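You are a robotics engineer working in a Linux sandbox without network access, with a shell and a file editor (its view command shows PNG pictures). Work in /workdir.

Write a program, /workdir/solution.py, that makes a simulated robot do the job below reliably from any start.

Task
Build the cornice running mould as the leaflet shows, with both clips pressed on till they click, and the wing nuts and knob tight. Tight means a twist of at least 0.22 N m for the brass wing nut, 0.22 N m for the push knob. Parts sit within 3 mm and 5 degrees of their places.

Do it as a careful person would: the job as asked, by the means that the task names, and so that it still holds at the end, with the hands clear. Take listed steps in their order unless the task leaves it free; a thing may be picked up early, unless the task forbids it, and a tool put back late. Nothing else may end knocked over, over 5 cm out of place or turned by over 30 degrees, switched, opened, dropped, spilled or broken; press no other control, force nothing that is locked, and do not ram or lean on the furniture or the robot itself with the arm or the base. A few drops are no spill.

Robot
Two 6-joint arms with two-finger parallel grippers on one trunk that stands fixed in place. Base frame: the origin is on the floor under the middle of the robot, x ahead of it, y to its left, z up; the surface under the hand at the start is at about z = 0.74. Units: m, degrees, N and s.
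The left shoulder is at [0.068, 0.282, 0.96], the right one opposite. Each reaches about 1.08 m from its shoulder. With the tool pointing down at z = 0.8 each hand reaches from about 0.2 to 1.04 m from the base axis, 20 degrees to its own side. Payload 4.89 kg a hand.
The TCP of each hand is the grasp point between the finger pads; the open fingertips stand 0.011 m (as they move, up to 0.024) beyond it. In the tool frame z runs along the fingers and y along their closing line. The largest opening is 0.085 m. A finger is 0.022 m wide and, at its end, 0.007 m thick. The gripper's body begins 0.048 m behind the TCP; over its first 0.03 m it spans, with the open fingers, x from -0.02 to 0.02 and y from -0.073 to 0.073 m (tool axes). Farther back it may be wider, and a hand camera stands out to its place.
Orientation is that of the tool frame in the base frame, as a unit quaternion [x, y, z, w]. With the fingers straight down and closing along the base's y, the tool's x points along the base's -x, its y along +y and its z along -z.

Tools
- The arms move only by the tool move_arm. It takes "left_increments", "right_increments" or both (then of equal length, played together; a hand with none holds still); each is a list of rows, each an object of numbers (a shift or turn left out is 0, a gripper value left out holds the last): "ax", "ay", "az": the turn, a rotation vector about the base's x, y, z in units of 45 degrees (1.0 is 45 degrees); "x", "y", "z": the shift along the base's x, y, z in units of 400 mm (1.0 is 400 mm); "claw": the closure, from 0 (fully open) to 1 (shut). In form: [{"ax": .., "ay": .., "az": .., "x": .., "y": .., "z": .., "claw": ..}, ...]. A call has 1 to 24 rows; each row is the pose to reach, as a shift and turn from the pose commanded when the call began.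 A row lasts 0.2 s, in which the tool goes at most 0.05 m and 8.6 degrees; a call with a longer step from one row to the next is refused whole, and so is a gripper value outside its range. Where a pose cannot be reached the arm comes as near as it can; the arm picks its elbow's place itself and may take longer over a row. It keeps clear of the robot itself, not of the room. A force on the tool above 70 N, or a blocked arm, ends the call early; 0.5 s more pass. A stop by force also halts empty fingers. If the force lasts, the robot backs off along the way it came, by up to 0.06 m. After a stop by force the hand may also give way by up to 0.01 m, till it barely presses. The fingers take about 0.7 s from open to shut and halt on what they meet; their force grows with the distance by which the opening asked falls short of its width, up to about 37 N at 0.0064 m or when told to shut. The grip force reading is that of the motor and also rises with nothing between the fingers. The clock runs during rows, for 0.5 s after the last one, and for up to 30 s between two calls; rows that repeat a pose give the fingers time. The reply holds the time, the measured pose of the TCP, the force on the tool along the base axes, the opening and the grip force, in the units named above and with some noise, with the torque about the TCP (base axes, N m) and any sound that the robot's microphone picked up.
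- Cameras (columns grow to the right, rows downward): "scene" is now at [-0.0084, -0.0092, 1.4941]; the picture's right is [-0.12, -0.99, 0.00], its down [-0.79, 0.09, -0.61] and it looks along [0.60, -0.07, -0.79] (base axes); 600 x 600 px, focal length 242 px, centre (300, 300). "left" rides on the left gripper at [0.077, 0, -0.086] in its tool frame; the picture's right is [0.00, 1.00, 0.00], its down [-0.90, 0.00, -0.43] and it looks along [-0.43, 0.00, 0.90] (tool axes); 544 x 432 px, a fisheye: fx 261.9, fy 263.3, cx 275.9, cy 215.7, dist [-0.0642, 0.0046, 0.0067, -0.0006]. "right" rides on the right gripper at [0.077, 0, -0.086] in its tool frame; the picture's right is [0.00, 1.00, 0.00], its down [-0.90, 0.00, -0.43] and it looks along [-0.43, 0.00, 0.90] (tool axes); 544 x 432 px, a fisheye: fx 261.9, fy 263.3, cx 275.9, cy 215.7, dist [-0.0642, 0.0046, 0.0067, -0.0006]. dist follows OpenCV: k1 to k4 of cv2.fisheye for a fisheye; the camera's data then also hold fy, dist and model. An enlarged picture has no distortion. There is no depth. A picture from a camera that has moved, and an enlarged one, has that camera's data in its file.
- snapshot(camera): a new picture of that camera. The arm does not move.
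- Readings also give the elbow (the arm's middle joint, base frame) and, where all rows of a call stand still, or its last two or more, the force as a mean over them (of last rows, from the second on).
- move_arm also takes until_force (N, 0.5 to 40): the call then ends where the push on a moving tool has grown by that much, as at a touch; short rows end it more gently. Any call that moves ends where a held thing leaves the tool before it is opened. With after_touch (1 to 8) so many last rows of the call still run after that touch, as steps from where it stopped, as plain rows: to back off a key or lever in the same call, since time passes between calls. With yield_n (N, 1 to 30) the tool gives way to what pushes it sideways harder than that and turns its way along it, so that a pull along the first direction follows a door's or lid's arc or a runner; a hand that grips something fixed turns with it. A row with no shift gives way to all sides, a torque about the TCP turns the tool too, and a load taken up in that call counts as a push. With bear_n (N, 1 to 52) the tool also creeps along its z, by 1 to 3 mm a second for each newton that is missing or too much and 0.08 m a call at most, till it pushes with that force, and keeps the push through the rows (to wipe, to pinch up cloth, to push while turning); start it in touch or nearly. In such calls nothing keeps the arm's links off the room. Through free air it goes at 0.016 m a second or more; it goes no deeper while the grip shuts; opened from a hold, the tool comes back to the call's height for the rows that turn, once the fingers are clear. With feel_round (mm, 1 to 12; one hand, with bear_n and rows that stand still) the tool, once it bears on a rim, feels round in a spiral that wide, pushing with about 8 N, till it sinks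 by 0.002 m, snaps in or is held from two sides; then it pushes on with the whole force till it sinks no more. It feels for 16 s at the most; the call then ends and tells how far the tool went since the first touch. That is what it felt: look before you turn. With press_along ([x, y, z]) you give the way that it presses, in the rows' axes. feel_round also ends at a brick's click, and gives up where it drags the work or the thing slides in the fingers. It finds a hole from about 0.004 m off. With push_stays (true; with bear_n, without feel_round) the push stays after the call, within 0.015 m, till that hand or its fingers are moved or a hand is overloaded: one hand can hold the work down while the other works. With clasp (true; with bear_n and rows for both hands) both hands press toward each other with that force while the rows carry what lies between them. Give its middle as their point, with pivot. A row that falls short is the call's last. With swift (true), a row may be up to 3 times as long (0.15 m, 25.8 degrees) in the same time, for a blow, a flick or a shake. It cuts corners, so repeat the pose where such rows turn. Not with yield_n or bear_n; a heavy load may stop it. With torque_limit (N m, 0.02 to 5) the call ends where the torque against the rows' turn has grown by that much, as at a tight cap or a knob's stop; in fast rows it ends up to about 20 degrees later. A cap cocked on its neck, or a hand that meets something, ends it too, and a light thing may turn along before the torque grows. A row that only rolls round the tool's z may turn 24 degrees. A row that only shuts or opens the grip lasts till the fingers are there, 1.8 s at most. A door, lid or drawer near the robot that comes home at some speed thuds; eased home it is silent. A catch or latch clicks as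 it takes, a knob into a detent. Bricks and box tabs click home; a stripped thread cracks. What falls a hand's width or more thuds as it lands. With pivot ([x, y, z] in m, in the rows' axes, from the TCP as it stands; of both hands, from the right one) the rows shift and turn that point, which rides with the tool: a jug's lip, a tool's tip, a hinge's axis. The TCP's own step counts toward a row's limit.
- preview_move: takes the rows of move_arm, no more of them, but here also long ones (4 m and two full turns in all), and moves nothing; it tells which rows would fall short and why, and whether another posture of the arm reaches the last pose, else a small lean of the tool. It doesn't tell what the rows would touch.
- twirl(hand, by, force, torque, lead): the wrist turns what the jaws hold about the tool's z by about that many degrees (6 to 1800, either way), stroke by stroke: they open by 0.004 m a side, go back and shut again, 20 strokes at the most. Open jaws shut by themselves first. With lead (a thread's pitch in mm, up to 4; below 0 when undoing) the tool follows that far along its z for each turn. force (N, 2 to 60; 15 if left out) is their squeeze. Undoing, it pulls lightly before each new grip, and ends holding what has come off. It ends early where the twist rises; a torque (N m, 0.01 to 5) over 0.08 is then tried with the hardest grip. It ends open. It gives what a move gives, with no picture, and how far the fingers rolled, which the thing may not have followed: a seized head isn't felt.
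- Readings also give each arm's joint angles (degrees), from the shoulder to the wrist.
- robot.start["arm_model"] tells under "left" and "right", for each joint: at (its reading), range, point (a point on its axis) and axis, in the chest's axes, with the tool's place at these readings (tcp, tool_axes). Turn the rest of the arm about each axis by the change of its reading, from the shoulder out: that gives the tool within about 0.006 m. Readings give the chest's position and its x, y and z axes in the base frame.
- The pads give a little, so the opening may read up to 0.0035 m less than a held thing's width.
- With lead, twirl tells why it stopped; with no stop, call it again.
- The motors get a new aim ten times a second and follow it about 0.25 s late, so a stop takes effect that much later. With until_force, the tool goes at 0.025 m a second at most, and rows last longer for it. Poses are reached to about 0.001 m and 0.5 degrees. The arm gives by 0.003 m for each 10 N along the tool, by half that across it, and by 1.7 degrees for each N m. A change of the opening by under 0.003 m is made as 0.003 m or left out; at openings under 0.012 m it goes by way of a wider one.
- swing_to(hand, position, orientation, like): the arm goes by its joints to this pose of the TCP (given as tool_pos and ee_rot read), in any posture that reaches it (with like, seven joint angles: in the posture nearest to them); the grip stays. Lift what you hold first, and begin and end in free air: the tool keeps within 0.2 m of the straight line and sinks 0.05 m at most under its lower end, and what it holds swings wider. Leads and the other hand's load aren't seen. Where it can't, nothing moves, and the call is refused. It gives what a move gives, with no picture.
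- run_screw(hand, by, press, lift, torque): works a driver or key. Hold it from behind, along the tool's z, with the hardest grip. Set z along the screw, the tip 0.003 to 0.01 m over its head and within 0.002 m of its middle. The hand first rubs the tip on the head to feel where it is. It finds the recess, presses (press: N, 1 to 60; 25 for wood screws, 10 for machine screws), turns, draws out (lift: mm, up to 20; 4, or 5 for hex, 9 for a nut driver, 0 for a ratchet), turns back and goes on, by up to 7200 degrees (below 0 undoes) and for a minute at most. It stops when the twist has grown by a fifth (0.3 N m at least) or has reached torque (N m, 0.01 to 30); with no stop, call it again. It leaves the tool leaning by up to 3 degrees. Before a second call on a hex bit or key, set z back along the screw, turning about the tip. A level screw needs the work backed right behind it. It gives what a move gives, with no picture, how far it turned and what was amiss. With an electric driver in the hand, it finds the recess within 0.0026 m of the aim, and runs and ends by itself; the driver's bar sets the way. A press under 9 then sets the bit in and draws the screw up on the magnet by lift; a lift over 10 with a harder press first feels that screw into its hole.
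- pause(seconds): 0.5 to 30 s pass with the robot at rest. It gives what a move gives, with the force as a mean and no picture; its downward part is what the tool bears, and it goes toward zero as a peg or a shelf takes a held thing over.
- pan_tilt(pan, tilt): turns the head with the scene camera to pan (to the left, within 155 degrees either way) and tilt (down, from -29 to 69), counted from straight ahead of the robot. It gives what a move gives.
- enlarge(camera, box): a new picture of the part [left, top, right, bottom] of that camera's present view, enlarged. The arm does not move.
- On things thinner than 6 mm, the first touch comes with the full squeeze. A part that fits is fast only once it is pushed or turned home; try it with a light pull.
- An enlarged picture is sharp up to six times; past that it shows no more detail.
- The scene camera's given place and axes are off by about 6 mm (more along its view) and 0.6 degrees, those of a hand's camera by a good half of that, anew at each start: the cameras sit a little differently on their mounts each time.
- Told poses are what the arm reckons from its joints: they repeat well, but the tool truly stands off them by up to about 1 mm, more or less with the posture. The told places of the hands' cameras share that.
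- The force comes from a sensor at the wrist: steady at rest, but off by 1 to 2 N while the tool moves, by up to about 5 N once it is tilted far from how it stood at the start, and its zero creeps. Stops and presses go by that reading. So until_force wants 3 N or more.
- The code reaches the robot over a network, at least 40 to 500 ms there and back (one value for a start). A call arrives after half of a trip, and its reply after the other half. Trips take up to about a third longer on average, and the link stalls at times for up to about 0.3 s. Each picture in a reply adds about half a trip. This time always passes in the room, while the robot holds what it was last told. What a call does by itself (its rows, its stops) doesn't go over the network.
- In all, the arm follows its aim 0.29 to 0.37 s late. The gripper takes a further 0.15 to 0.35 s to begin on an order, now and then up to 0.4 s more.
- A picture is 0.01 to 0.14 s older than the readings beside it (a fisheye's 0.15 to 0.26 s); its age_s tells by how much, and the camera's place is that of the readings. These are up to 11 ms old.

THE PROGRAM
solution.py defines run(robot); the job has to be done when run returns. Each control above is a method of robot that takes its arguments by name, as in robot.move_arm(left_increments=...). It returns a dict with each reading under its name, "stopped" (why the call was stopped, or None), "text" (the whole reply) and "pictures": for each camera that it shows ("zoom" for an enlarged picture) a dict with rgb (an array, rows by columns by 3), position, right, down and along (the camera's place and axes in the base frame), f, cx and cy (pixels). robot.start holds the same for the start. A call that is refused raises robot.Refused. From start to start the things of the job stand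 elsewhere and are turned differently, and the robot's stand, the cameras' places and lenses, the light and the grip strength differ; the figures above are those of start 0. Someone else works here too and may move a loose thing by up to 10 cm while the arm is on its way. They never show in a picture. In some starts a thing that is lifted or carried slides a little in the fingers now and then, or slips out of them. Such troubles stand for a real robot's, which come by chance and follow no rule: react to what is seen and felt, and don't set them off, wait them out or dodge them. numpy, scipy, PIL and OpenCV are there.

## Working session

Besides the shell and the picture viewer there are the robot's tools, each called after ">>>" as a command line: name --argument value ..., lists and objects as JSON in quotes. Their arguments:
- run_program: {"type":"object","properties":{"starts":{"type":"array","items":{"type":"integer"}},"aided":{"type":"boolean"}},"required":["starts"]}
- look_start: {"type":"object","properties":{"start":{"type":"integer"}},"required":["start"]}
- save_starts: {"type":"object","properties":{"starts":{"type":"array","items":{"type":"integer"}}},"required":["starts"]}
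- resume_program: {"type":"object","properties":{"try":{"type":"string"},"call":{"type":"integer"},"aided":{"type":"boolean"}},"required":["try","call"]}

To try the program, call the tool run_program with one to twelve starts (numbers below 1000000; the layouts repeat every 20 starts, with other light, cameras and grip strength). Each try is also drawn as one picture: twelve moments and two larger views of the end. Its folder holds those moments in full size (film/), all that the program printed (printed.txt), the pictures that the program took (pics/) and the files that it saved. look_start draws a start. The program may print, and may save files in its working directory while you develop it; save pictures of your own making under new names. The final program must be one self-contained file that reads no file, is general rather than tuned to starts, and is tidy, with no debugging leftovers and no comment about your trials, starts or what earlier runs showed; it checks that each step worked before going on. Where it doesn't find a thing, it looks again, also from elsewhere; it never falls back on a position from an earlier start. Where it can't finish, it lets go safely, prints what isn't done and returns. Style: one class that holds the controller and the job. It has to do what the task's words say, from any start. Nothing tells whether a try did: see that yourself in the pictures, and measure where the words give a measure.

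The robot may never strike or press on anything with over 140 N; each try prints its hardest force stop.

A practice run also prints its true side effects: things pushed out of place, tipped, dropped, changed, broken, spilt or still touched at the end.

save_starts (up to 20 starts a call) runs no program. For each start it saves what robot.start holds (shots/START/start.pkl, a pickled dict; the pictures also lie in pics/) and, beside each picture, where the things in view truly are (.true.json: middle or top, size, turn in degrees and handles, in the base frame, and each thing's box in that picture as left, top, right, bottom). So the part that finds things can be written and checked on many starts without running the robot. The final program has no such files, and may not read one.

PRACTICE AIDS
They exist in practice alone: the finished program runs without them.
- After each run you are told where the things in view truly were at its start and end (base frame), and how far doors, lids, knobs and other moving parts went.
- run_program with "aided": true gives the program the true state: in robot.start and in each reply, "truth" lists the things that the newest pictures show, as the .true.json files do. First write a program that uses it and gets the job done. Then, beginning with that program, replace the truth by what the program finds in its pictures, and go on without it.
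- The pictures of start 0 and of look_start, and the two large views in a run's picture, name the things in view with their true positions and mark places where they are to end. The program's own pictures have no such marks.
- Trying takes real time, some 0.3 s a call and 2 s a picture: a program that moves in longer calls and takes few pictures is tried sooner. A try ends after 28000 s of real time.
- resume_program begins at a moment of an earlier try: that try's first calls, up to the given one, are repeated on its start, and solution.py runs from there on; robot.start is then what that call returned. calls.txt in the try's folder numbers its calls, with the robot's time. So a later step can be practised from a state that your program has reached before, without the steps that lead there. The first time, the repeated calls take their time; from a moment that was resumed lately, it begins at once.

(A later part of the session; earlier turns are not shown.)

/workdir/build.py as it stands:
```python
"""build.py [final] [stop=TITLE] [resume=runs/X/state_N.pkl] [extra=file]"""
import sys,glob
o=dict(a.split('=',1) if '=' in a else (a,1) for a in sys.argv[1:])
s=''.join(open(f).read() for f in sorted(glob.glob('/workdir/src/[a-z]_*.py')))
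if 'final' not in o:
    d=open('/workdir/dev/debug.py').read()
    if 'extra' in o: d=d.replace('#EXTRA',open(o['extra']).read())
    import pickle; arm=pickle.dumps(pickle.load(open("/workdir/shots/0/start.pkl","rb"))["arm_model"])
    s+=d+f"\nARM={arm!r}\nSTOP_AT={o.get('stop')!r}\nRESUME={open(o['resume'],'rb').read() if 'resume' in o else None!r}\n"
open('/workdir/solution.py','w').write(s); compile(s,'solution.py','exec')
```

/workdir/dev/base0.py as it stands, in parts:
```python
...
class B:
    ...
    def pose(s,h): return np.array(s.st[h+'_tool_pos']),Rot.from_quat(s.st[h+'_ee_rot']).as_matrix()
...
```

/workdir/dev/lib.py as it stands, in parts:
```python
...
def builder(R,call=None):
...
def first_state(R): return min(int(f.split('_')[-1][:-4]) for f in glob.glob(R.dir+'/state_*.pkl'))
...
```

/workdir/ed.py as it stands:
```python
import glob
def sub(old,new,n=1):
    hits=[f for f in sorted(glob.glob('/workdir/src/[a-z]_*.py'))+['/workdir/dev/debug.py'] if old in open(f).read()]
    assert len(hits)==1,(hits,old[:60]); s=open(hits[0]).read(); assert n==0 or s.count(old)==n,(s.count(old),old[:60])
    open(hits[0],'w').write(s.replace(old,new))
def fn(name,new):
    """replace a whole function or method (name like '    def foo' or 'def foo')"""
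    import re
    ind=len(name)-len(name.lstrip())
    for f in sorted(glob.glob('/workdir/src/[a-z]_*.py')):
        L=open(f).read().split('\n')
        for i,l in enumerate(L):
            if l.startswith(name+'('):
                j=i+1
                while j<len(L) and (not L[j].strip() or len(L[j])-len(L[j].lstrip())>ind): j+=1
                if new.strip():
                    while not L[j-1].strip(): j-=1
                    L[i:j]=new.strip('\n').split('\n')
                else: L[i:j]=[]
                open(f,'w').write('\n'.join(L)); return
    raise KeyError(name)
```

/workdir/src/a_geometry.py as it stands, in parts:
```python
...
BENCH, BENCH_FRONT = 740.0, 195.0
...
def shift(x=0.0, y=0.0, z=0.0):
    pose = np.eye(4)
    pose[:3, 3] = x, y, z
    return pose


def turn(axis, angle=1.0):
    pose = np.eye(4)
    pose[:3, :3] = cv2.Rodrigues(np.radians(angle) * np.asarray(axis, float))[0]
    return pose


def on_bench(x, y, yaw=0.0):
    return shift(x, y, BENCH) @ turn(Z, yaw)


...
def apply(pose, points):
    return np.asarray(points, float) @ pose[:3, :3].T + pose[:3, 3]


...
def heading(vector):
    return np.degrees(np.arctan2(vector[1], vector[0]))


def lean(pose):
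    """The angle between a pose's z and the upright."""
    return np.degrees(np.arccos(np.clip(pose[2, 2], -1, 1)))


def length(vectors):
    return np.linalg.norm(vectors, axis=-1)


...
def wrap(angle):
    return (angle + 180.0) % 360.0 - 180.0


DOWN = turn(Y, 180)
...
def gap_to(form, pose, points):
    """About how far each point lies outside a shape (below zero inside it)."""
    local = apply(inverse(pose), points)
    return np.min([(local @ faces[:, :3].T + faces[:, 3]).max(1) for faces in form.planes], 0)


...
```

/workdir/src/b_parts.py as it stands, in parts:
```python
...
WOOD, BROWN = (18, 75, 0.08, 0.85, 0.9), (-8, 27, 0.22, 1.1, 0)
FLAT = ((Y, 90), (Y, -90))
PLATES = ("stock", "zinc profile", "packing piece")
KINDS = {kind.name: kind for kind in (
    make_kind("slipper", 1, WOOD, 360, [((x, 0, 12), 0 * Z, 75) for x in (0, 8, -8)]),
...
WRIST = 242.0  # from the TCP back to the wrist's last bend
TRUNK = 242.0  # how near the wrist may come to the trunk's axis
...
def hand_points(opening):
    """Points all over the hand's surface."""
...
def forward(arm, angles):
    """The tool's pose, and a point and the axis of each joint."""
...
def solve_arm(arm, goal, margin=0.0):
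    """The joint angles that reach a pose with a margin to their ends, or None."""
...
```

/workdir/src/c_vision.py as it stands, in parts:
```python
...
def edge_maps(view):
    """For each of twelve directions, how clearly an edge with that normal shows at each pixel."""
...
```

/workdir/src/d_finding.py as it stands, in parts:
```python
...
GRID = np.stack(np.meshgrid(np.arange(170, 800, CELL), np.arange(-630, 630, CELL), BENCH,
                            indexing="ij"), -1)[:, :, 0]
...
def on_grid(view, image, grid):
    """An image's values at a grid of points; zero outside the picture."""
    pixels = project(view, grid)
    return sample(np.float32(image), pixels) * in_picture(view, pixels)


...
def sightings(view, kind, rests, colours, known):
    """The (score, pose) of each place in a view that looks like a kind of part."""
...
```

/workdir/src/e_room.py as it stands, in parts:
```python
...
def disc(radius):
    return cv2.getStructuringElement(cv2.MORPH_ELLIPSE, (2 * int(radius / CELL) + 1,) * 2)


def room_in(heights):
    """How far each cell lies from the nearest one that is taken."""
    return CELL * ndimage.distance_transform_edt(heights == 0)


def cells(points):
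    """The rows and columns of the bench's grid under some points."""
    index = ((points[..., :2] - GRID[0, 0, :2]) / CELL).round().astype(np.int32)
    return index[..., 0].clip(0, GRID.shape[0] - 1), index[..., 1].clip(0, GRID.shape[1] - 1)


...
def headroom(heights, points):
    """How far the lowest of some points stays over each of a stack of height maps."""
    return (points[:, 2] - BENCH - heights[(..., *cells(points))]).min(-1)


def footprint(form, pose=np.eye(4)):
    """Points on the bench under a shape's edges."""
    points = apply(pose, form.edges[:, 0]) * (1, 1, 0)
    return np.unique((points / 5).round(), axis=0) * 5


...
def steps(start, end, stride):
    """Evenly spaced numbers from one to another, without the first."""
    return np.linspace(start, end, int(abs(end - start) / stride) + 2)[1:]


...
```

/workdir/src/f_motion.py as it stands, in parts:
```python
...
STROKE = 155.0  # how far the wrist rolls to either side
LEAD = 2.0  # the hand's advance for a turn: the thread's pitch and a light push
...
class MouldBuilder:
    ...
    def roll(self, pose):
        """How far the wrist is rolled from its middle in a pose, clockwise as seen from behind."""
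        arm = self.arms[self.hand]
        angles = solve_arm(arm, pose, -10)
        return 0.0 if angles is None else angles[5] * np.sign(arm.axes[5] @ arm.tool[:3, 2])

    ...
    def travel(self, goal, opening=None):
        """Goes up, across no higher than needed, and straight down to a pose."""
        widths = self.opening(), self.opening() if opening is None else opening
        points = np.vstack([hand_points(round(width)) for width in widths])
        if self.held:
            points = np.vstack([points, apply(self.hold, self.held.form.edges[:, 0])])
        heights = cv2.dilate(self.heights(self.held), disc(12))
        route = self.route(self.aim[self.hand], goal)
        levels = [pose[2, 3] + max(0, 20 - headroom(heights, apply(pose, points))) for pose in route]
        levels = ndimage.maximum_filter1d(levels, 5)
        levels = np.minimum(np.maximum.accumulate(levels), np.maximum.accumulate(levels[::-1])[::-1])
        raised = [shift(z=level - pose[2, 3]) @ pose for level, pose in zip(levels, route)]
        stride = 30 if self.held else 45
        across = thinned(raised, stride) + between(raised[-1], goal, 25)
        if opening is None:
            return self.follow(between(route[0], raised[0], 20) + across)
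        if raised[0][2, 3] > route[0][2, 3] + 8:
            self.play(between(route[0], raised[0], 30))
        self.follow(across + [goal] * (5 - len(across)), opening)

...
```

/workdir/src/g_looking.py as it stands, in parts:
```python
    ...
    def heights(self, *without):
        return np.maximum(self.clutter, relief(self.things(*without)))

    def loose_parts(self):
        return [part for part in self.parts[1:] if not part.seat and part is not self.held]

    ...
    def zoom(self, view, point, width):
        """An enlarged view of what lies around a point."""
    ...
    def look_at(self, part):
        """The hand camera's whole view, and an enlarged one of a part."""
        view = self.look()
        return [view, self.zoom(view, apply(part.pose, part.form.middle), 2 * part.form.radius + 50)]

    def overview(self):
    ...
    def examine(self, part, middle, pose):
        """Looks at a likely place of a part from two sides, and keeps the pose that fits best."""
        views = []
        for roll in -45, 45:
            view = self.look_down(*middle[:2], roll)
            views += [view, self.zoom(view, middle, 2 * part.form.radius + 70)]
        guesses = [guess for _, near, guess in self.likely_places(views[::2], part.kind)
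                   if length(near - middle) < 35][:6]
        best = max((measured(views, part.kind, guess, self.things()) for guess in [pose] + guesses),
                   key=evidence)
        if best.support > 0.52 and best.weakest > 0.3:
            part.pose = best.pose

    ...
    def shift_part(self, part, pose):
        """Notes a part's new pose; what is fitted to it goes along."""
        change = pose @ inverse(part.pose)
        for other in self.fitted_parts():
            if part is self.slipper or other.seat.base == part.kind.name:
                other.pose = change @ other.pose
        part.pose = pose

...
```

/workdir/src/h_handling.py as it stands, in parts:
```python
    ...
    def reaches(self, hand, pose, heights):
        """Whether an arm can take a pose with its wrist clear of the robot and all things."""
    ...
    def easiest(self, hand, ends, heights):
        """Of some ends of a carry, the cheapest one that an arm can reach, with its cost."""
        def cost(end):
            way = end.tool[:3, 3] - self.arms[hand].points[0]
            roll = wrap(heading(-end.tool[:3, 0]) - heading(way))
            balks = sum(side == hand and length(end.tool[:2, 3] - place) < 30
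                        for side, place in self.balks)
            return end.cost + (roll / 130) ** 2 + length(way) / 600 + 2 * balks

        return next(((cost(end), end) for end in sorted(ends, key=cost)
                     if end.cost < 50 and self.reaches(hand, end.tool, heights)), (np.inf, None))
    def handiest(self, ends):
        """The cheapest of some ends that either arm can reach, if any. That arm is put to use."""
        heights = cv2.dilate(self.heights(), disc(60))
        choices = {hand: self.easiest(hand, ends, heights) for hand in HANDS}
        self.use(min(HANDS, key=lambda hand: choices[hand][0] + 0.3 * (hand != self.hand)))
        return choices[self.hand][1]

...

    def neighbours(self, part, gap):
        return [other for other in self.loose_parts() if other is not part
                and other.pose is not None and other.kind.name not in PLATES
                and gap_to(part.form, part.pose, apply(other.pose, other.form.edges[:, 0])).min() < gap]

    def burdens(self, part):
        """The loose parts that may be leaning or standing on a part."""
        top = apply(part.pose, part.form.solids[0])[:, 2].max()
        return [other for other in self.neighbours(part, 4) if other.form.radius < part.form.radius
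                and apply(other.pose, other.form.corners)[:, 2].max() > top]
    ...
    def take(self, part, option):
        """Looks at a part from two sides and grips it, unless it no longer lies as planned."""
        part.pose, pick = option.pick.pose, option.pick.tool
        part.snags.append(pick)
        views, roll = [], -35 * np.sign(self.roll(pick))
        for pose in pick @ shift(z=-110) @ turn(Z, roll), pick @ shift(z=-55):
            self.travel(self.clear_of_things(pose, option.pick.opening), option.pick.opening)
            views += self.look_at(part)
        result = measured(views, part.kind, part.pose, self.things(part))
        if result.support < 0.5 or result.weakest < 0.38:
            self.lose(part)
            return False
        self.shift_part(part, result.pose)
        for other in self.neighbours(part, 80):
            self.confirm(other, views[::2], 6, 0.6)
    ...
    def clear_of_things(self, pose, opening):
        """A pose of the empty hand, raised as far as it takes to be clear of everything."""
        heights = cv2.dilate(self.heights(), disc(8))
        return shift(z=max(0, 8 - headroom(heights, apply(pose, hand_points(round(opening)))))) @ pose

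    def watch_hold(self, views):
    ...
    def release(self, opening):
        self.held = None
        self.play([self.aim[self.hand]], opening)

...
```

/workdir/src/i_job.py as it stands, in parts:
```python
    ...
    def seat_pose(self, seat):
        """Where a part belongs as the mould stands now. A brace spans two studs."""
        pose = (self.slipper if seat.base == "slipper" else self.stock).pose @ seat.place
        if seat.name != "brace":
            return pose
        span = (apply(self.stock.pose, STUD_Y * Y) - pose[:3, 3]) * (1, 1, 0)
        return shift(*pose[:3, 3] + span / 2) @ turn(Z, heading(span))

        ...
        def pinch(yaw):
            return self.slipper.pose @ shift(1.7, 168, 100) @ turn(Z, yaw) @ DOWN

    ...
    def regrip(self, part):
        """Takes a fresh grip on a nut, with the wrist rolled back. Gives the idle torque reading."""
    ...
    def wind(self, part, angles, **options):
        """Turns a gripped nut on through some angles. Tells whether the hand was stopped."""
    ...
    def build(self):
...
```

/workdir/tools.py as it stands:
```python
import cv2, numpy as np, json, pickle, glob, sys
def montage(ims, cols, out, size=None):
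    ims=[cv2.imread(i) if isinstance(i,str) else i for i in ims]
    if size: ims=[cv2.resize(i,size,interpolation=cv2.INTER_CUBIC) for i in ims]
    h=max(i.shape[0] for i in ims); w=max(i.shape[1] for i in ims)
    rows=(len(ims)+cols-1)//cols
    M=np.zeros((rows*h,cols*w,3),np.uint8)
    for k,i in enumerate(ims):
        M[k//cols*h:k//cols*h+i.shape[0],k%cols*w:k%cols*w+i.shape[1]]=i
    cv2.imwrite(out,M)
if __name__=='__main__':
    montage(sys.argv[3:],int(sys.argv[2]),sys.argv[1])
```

```bash
cd /workdir && cat > dev/kin.py <<'E'
"""kin.py FIRST COUNT: kinematic-only runs on reshuffled layouts"""
exec(open('/workdir/dev/lib.py').read())
cv2.setNumThreads(1)
import builtins
OUT=[]
def print(*a): OUT.append(' '.join(map(str,a)))
def measured(views,kind,pose,others): return SimpleNamespace(pose=pose,support=1,weakest=1)
class Sim(MouldBuilder):
    def tool(s,hand=None): return s.aim[hand or s.hand] if hasattr(s,'aim') else super().tool(hand)
    def opening(s): return s.op
    def play(s,poses,opening=None,**k):
        for p in poses:
            w=apply(p,-WRIST*Z)[:2]; a=solve_arm(s.arms[s.hand],p,0)
            if a is None or (length(w)<TRUNK-14 and p is poses[-1]):
                who=[f.name for f in __import__('traceback').extract_stack()][-5:-1]
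                m=f"UNREACH {s.seat.title} {s.hand} {who} {'end' if p is poses[-1] else 'mid'} {'joint' if a is None else 'trunk'}"
                if not any(o.startswith(m) for o in OUT): OUT.append(m+f" {p[:3,3].round()} l{lean(p@DOWN):.0f} {solve_arm(s.arms[s.hand],p,-40)}")
        s.aim[s.hand]=poses[-1]; s.n+=1
        if opening is not None: s.op=opening or s.expect
        if s.held: s.shift_part(s.held,s.tool()@s.hold)
        return False
    def take(s,part,option):
        s.expect=option.width; s.takes+=1; s.worst=max(s.worst,option.cost)
        try: return super().take(part,option)
        finally: s.expect=0
    def check_grip(s): pass
    def look(s,c=None): return None
    def look_at(s,p): return []
    def confirm(s,*a): return True
    def watch_hold(s,v): pass
    def watch_mould(s,v): return ['slipper','stock']
    def passable(s,g): return True
    def tamp(s,p,f): super().tamp(p,f); return 0
    def lose(s,p): OUT.append('LOSE '+p.kind.name)
    def search(s,p): raise RuntimeError('search')
    def tighten(s,part):
        s.expect=16; s.regrip(part); s.wind(part,steps(0,STROKE-s.roll(s.tool()),12)); s.release(56); part.pose=s.seat_pose(part.seat)
bases=sorted(glob.glob('/workdir/runs/02[68]_start*'))
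for seed in range(int(sys.argv[1]),int(sys.argv[1])+int(sys.argv[2])):
    rng=np.random.default_rng(seed); d=bases[seed%len(bases)]; R=SimpleNamespace(dir=d); m=builder(R,first_state(R))
    del m.use, m.passable; m.__class__=Sim; m.op=85; m.n=m.takes=m.expect=m.worst=0; m.robot.Refused=KeyError; m.survey=lambda:None
    yr=m.stock.pose[1,3]; loose=[p for p in m.parts if p.kind.name not in PLATES]
    for p in loose: p.pose=None
    for p in loose:
        room=room_in(m.heights())
        for k in range(9000):
            xs=(280,440) if p is m.slipper else (228,640); ys=(yr-300,yr-100) if p is m.slipper else (yr-630,yr-30)
            P=on_bench(rng.uniform(*xs),rng.uniform(*ys),rng.uniform(0,360))@p.kind.rests[int('pillar' in p.kind.name and rng.random()<.25)]
            fp=footprint(p.form,P)
            if room[cells(fp)].min()>(20 if k<6000 else 8) and fp[:,0].min()>205: break
        p.pose=P
    OUT.clear(); t=time.time(); m.build()
    builtins.print(seed,d[-7:],f'takes {m.takes} worst {m.worst:.1f} {time.time()-t:.0f}s',' | '.join(o for o in dict.fromkeys(OUT) if o!='The mould is built.'),flush=True)
E
(python3 dev/kin.py 0 14 > tmp/k0.txt 2>&1 &) ; python3 dev/kin.py 14 14 > tmp/k1.txt 2>&1; cat tmp/k0.txt tmp/k1.txt | cut -c1-330
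```

```text
0 start41 takes 17 worst 11.3 11s 
1 start42 takes 17 worst 8.8 11s 
2 start44 takes 17 worst 9.5 11s UNREACH red side's wing nut right ['take', 'take', 'travel', 'follow'] end trunk [ 264. -248.  844.] l45 [ 46.32   3.63 146.58 133.25 132.33 -30.64]
3 start46 takes 17 worst 6.8 13s 
4 start48 takes 17 worst 15.1 14s 
5 start50 takes 17 worst 9.8 13s 
6 start51 takes 16 worst 6.5 9s 
7 start53 takes 17 worst 6.8 13s 
8 start55 takes 18 worst 14.4 14s 
9 start56 takes 18 worst 9.5 14s 
10 start44 takes 16 worst 7.3 12s 
11 start57 takes 17 worst 9.8 13s 
12 start58 takes 17 worst 6.4 12s 
13 start59 takes 18 worst 7.0 18s 
14 start60 takes 16 worst 6.3 10s 
15 start63 takes 18 worst 7.2 13s 
16 start65 takes 19 worst 7.8 16s 
17 start67 takes 17 worst 8.9 13s 
18 start69 takes 18 worst 10.6 15s 
19 start72 takes 18 worst 12.6 25s 
20 start41 takes 17 worst 6.3 12s 
21 start42 takes 17 worst 7.8 17s 
22 start44 takes 16 worst 8.0 10s 
23 start46 takes 19 worst 16.2 20s 
24 start48 takes 19 worst 6.3 19s 
25 start50 takes 17 worst 7.1 15s 
26 start51 takes 16 worst 9.4 10s 
27 start53 takes 16 worst 5.9 12s 
```

```bash
cd /workdir && (python3 dev/kin.py 100 36 > tmp/k0.txt 2>&1 &) ; timeout 560 python3 dev/kin.py 200 36 > tmp/k1.txt 2>&1; cat tmp/k0.txt tmp/k1.txt | wc -l; cat tmp/k0.txt tmp/k1.txt | awk 'NF>7 || $4>21 || $6>17' | cut -c1-420
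```

```text
58
216 start65 takes 17 worst 9.0 13s UNREACH red pillar right ['take', 'take', 'travel', 'follow'] mid joint [ 293. -142.  890.] l40 [ 10.31 -13.23 167.28 187.08  66.28   4.19] | UNREACH red pillar right ['take', 'take', 'travel', 'follow'] end joint [ 248. -103.  845.] l45 [ 25.57  38.22 170.12 250.64  72.9   17.09]
225 start50 takes 18 worst 8.6 24s UNREACH red pillar right ['take', 'take', 'travel', 'follow'] mid joint [236. -87. 836.] l36 [ 26.44  12.7  165.31 207.73  69.15  -0.92] | UNREACH red pillar right ['take', 'take', 'travel', 'follow'] end joint [ 224. -108.  845.] l45 [ 16.96  57.42 176.38 269.93  61.15   1.54]
```

```bash
cd /workdir && cat > tmp/e.py <<'E'
from ed import *
sub('''            way = end.tool[:3, 3] - self.arms[hand].points[0]
            roll = wrap(heading(-end.tool[:3, 0]) - heading(way))
''','''            way, drawn_back = end.tool[:3, 3] - shoulder, apply(end.tool, -(WRIST + 110) * Z)
            roll = wrap(heading(-end.tool[:3, 0]) - heading(way))
            cramped = length(drawn_back[:2]) < TRUNK or length(drawn_back - shoulder) < 200
''')
sub('''length(way) / 600 + 2 * balks

''','''length(way) / 600 + 2 * balks + 4 * cramped

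        shoulder = self.arms[hand].points[1]
''')
E
python3 - <<'E'
exec(open('/workdir/dev/lib.py').read())
R=SimpleNamespace(dir='/workdir/runs/028_start58'); m=builder(R); a=m.arms['right']; print(a.points)
for q in ([25.57,38.22,170.12,250.64,72.9,17.09],[25.57,38.22,157,250.64,72.9,17.09],[25.57,18.22,157,200.64,72.9,17.09]):
    T=forward(a,np.array(q))[0]; w=apply(T,-WRIST*Z); print(w,length(w-a.points[0]),length(w-a.points[1]))
E
```

```text
[[  59.92 -420.01  960.1 ]
 [  53.24 -282.21  960.1 ]
 [ 140.62 -409.13 1377.3 ]
 [ 512.62 -391.   1255.2 ]
 [ 506.45 -264.2  1255.2 ]
 [ 606.25 -259.22 1155.1 ]]
[ 138.3  -234.   1016.22] 209.51185557503842 112.73555940824846
[ 197.82 -205.53  998.05] 257.796322902148 167.9946236060571
[ 233.01 -188.7  1016.02] 294.26677285712134 210.20759277621192
```

```bash
cd /workdir && cat > tmp/e.py <<'E'
from ed import *
sub('''            way = end.tool[:3, 3] - self.arms[hand].points[0]
            roll = wrap(heading(-end.tool[:3, 0]) - heading(way))
''','''            base, shoulder = self.arms[hand].points[:2]
            way, drawn_back = end.tool[:3, 3] - base, apply(end.tool, -(WRIST + 110) * Z)
            roll = wrap(heading(-end.tool[:3, 0]) - heading(way))
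            cramped = length(drawn_back[:2]) < TRUNK or length(drawn_back - shoulder) < 180
''')
sub('''length(way) / 600 + 2 * balks
''','''length(way) / 600 + 2 * balks + 4 * cramped
''')
E
PYTHONPATH=. python3 tmp/e.py; for s in 2 216 225; do python3 dev/kin.py $s 1 | cut -c1-250; done; awk 'length>100 {print FILENAME": "$0}' src/*.py
```

```text
2 start44 takes 17 worst 11.1 13s 
216 start65 takes 17 worst 13.0 13s UNREACH red pillar right ['take', 'take', 'travel', 'follow'] mid joint [ 293. -142.  890.] l40 [ 10.31 -13.23 167.28 187.08  66.28   4.19] | UNREACH red pillar right ['take', 'take', 'travel', 'follow'] end joint 
225 start50 takes 18 worst 8.6 23s UNREACH red pillar right ['take', 'take', 'travel', 'follow'] mid joint [ 264. -123.  845.] l45 [ -2.21  -6.98 164.38 155.18  45.02 -58.15] | UNREACH red pillar right ['take', 'take', 'travel', 'follow'] end joint [
src/b_parts.py:               [(turn(Z, 15)[:3, 1], 74), (X, 180)], [(turn(Z, 15)[:3, 1], tip) for tip in (90, 136)]),
src/e_room.py:             edged |= on_grid(view, cv2.dilate(edge_maps(view).max(0) * unknown, disc(2)), GRID) > 155
src/e_room.py:     corners, middle, outline = apply(pose, form.corners), apply(pose, form.middle), footprint(form, pose)
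src/f_motion.py:         levels = [pose[2, 3] + max(0, 20 - headroom(heights, apply(pose, points))) for pose in route]
src/f_motion.py:         levels = np.minimum(np.maximum.accumulate(levels), np.maximum.accumulate(levels[::-1])[::-1])
src/g_looking.py:         return [view, self.zoom(view, apply(part.pose, part.form.middle), 2 * part.form.radius + 50)]
src/g_looking.py:         for score, pose in (found for view in views for found in self.sightings(view, kind, fallen)):
src/h_handling.py:                     (first, pick), (last, place) = (self.easiest(hand, side, broad) for side in ends)
src/h_handling.py:                 and gap_to(part.form, part.pose, apply(other.pose, other.form.edges[:, 0])).min() < gap]
src/h_handling.py:         return shift(z=max(0, 8 - headroom(heights, apply(pose, hand_points(round(opening)))))) @ pose
src/i_job.py:         end = self.handiest([SimpleNamespace(cost=0, tool=pinch(yaw), yaw=yaw) for yaw in (90, -90)])
src/i_job.py:         """Takes a fresh grip on a nut, with the wrist rolled back. Gives the idle torque reading."""
src/i_job.py:         stopped = self.play([aim @ turn(Z, angle) @ shift(z=LEAD * angle / 360) for angle in angles],
```

```bash
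cd /workdir && cat > tmp/e.py <<'E'
from ed import *
sub('''            base, shoulder = self.arms[hand].points[:2]
            way, drawn_back = end.tool[:3, 3] - base, apply(end.tool, -(WRIST + 110) * Z)
            roll = wrap(heading(-end.tool[:3, 0]) - heading(way))
            cramped = length(drawn_back[:2]) < TRUNK or length(drawn_back - shoulder) < 180
''','''            way = end.tool[:3, 3] - self.arms[hand].points[0]
            roll = wrap(heading(-end.tool[:3, 0]) - heading(way))
''')
sub(''' + 2 * balks + 4 * cramped
''',''' + 2 * balks
''')
sub('''        views, roll = [], -35 * np.sign(self.roll(pick))
        for pose in pick @ shift(z=-110) @ turn(Z, roll), pick @ shift(z=-55):
''','''        views = []
        for back, roll in (110, -35 * np.sign(self.roll(pick))), (55, 0):
            pose = pick @ shift(z=-back) @ turn(Z, roll)
            if not self.reaches(self.hand, pose, self.clutter):
                pose = shift(z=back) @ pick @ turn(Z, roll)
''')
sub('''              [(turn(Z, 15)[:3, 1], 74), (X, 180)], [(turn(Z, 15)[:3, 1], tip) for tip in (90, 136)]),''',
'''              [(FACET, 74), (X, 180)], [(FACET, 90), (FACET, 136)]),''')
sub('''FLAT = ((Y, 90), (Y, -90))
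''','''FLAT = ((Y, 90), (Y, -90))
FACET = turn(Z, 15)[:3, 1]  # the edge over which the knob tips
''')
sub('''            edged |= on_grid(view, cv2.dilate(edge_maps(view).max(0) * unknown, disc(2)), GRID) > 155
''','''            edges = cv2.dilate(edge_maps(view).max(0) * unknown, disc(2))
            edged |= on_grid(view, edges, GRID) > 155
''')
sub('''    corners, middle, outline = apply(pose, form.corners), apply(pose, form.middle), footprint(form, pose)
    floor = max(corners[:, 2].min(), BENCH)
''','''    corners, middle = apply(pose, form.corners), apply(pose, form.middle)
    outline, floor = footprint(form, pose), max(corners[:, 2].min(), BENCH)
''')
sub('''        levels = [pose[2, 3] + max(0, 20 - headroom(heights, apply(pose, points))) for pose in route]
        levels = ndimage.maximum_filter1d(levels, 5)
        levels = np.minimum(np.maximum.accumulate(levels), np.maximum.accumulate(levels[::-1])[::-1])
''','''        levels = ndimage.maximum_filter1d(
            [pose[2, 3] + max(0, 20 - headroom(heights, apply(pose, points))) for pose in route], 5)
        levels = np.minimum(np.maximum.accumulate(levels),
                            np.maximum.accumulate(levels[::-1])[::-1])
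''')
sub('''        view = self.look()
        return [view, self.zoom(view, apply(part.pose, part.form.middle), 2 * part.form.radius + 50)]
''','''        view, middle = self.look(), apply(part.pose, part.form.middle)
        return [view, self.zoom(view, middle, 2 * part.form.radius + 50)]
''')
sub('''        for score, pose in (found for view in views for found in self.sightings(view, kind, fallen)):
''','''        for score, pose in (seen for view in views for seen in self.sightings(view, kind, fallen)):
''')
sub('''                    (first, pick), (last, place) = (self.easiest(hand, side, broad) for side in ends)
''','''                    (first, pick), (last, place) = (self.easiest(hand, side, broad)
                                                    for side in ends)
''')
fn("    def neighbours",'''
    def neighbours(self, part, gap):
        """The loose parts, but for the plates, that lie within a gap of a part."""
        def apart(other):
            return gap_to(part.form, part.pose, apply(other.pose, other.form.edges[:, 0])).min()

        return [other for other in self.loose_parts() if other is not part
                and other.pose is not None and other.kind.name not in PLATES and apart(other) < gap]
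''')
sub('''        heights = cv2.dilate(self.heights(), disc(8))
        return shift(z=max(0, 8 - headroom(heights, apply(pose, hand_points(round(opening)))))) @ pose
''','''        points = apply(pose, hand_points(round(opening)))
        return shift(z=max(0, 8 - headroom(cv2.dilate(self.heights(), disc(8)), points))) @ pose
''')
sub('''        end = self.handiest([SimpleNamespace(cost=0, tool=pinch(yaw), yaw=yaw) for yaw in (90, -90)])
''','''        end = self.handiest([SimpleNamespace(cost=0, tool=pinch(yaw), yaw=yaw)
                             for yaw in (90, -90)])
''')
sub('''"""Takes a fresh grip on a nut, with the wrist rolled back. Gives the idle torque reading."""''','''"""Grips a nut afresh, with the wrist rolled back. Gives the idle torque reading."""''')
sub('''        stopped = self.play([aim @ turn(Z, angle) @ shift(z=LEAD * angle / 360) for angle in angles],
                            **options)
''','''        helix = [aim @ turn(Z, angle) @ shift(z=LEAD * angle / 360) for angle in angles]
        stopped = self.play(helix, **options)
''')
E
PYTHONPATH=. python3 tmp/e.py; for s in 2 216 225; do python3 dev/kin.py $s 1 | cut -c1-250; done; awk 'length>100 {print FILENAME": "$0}' src/*.py; python3 build.py
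```

```text
2 start44 takes 17 worst 9.5 13s 
216 start65 takes 17 worst 9.0 14s 
225 start50 takes 18 worst 8.6 23s 
```

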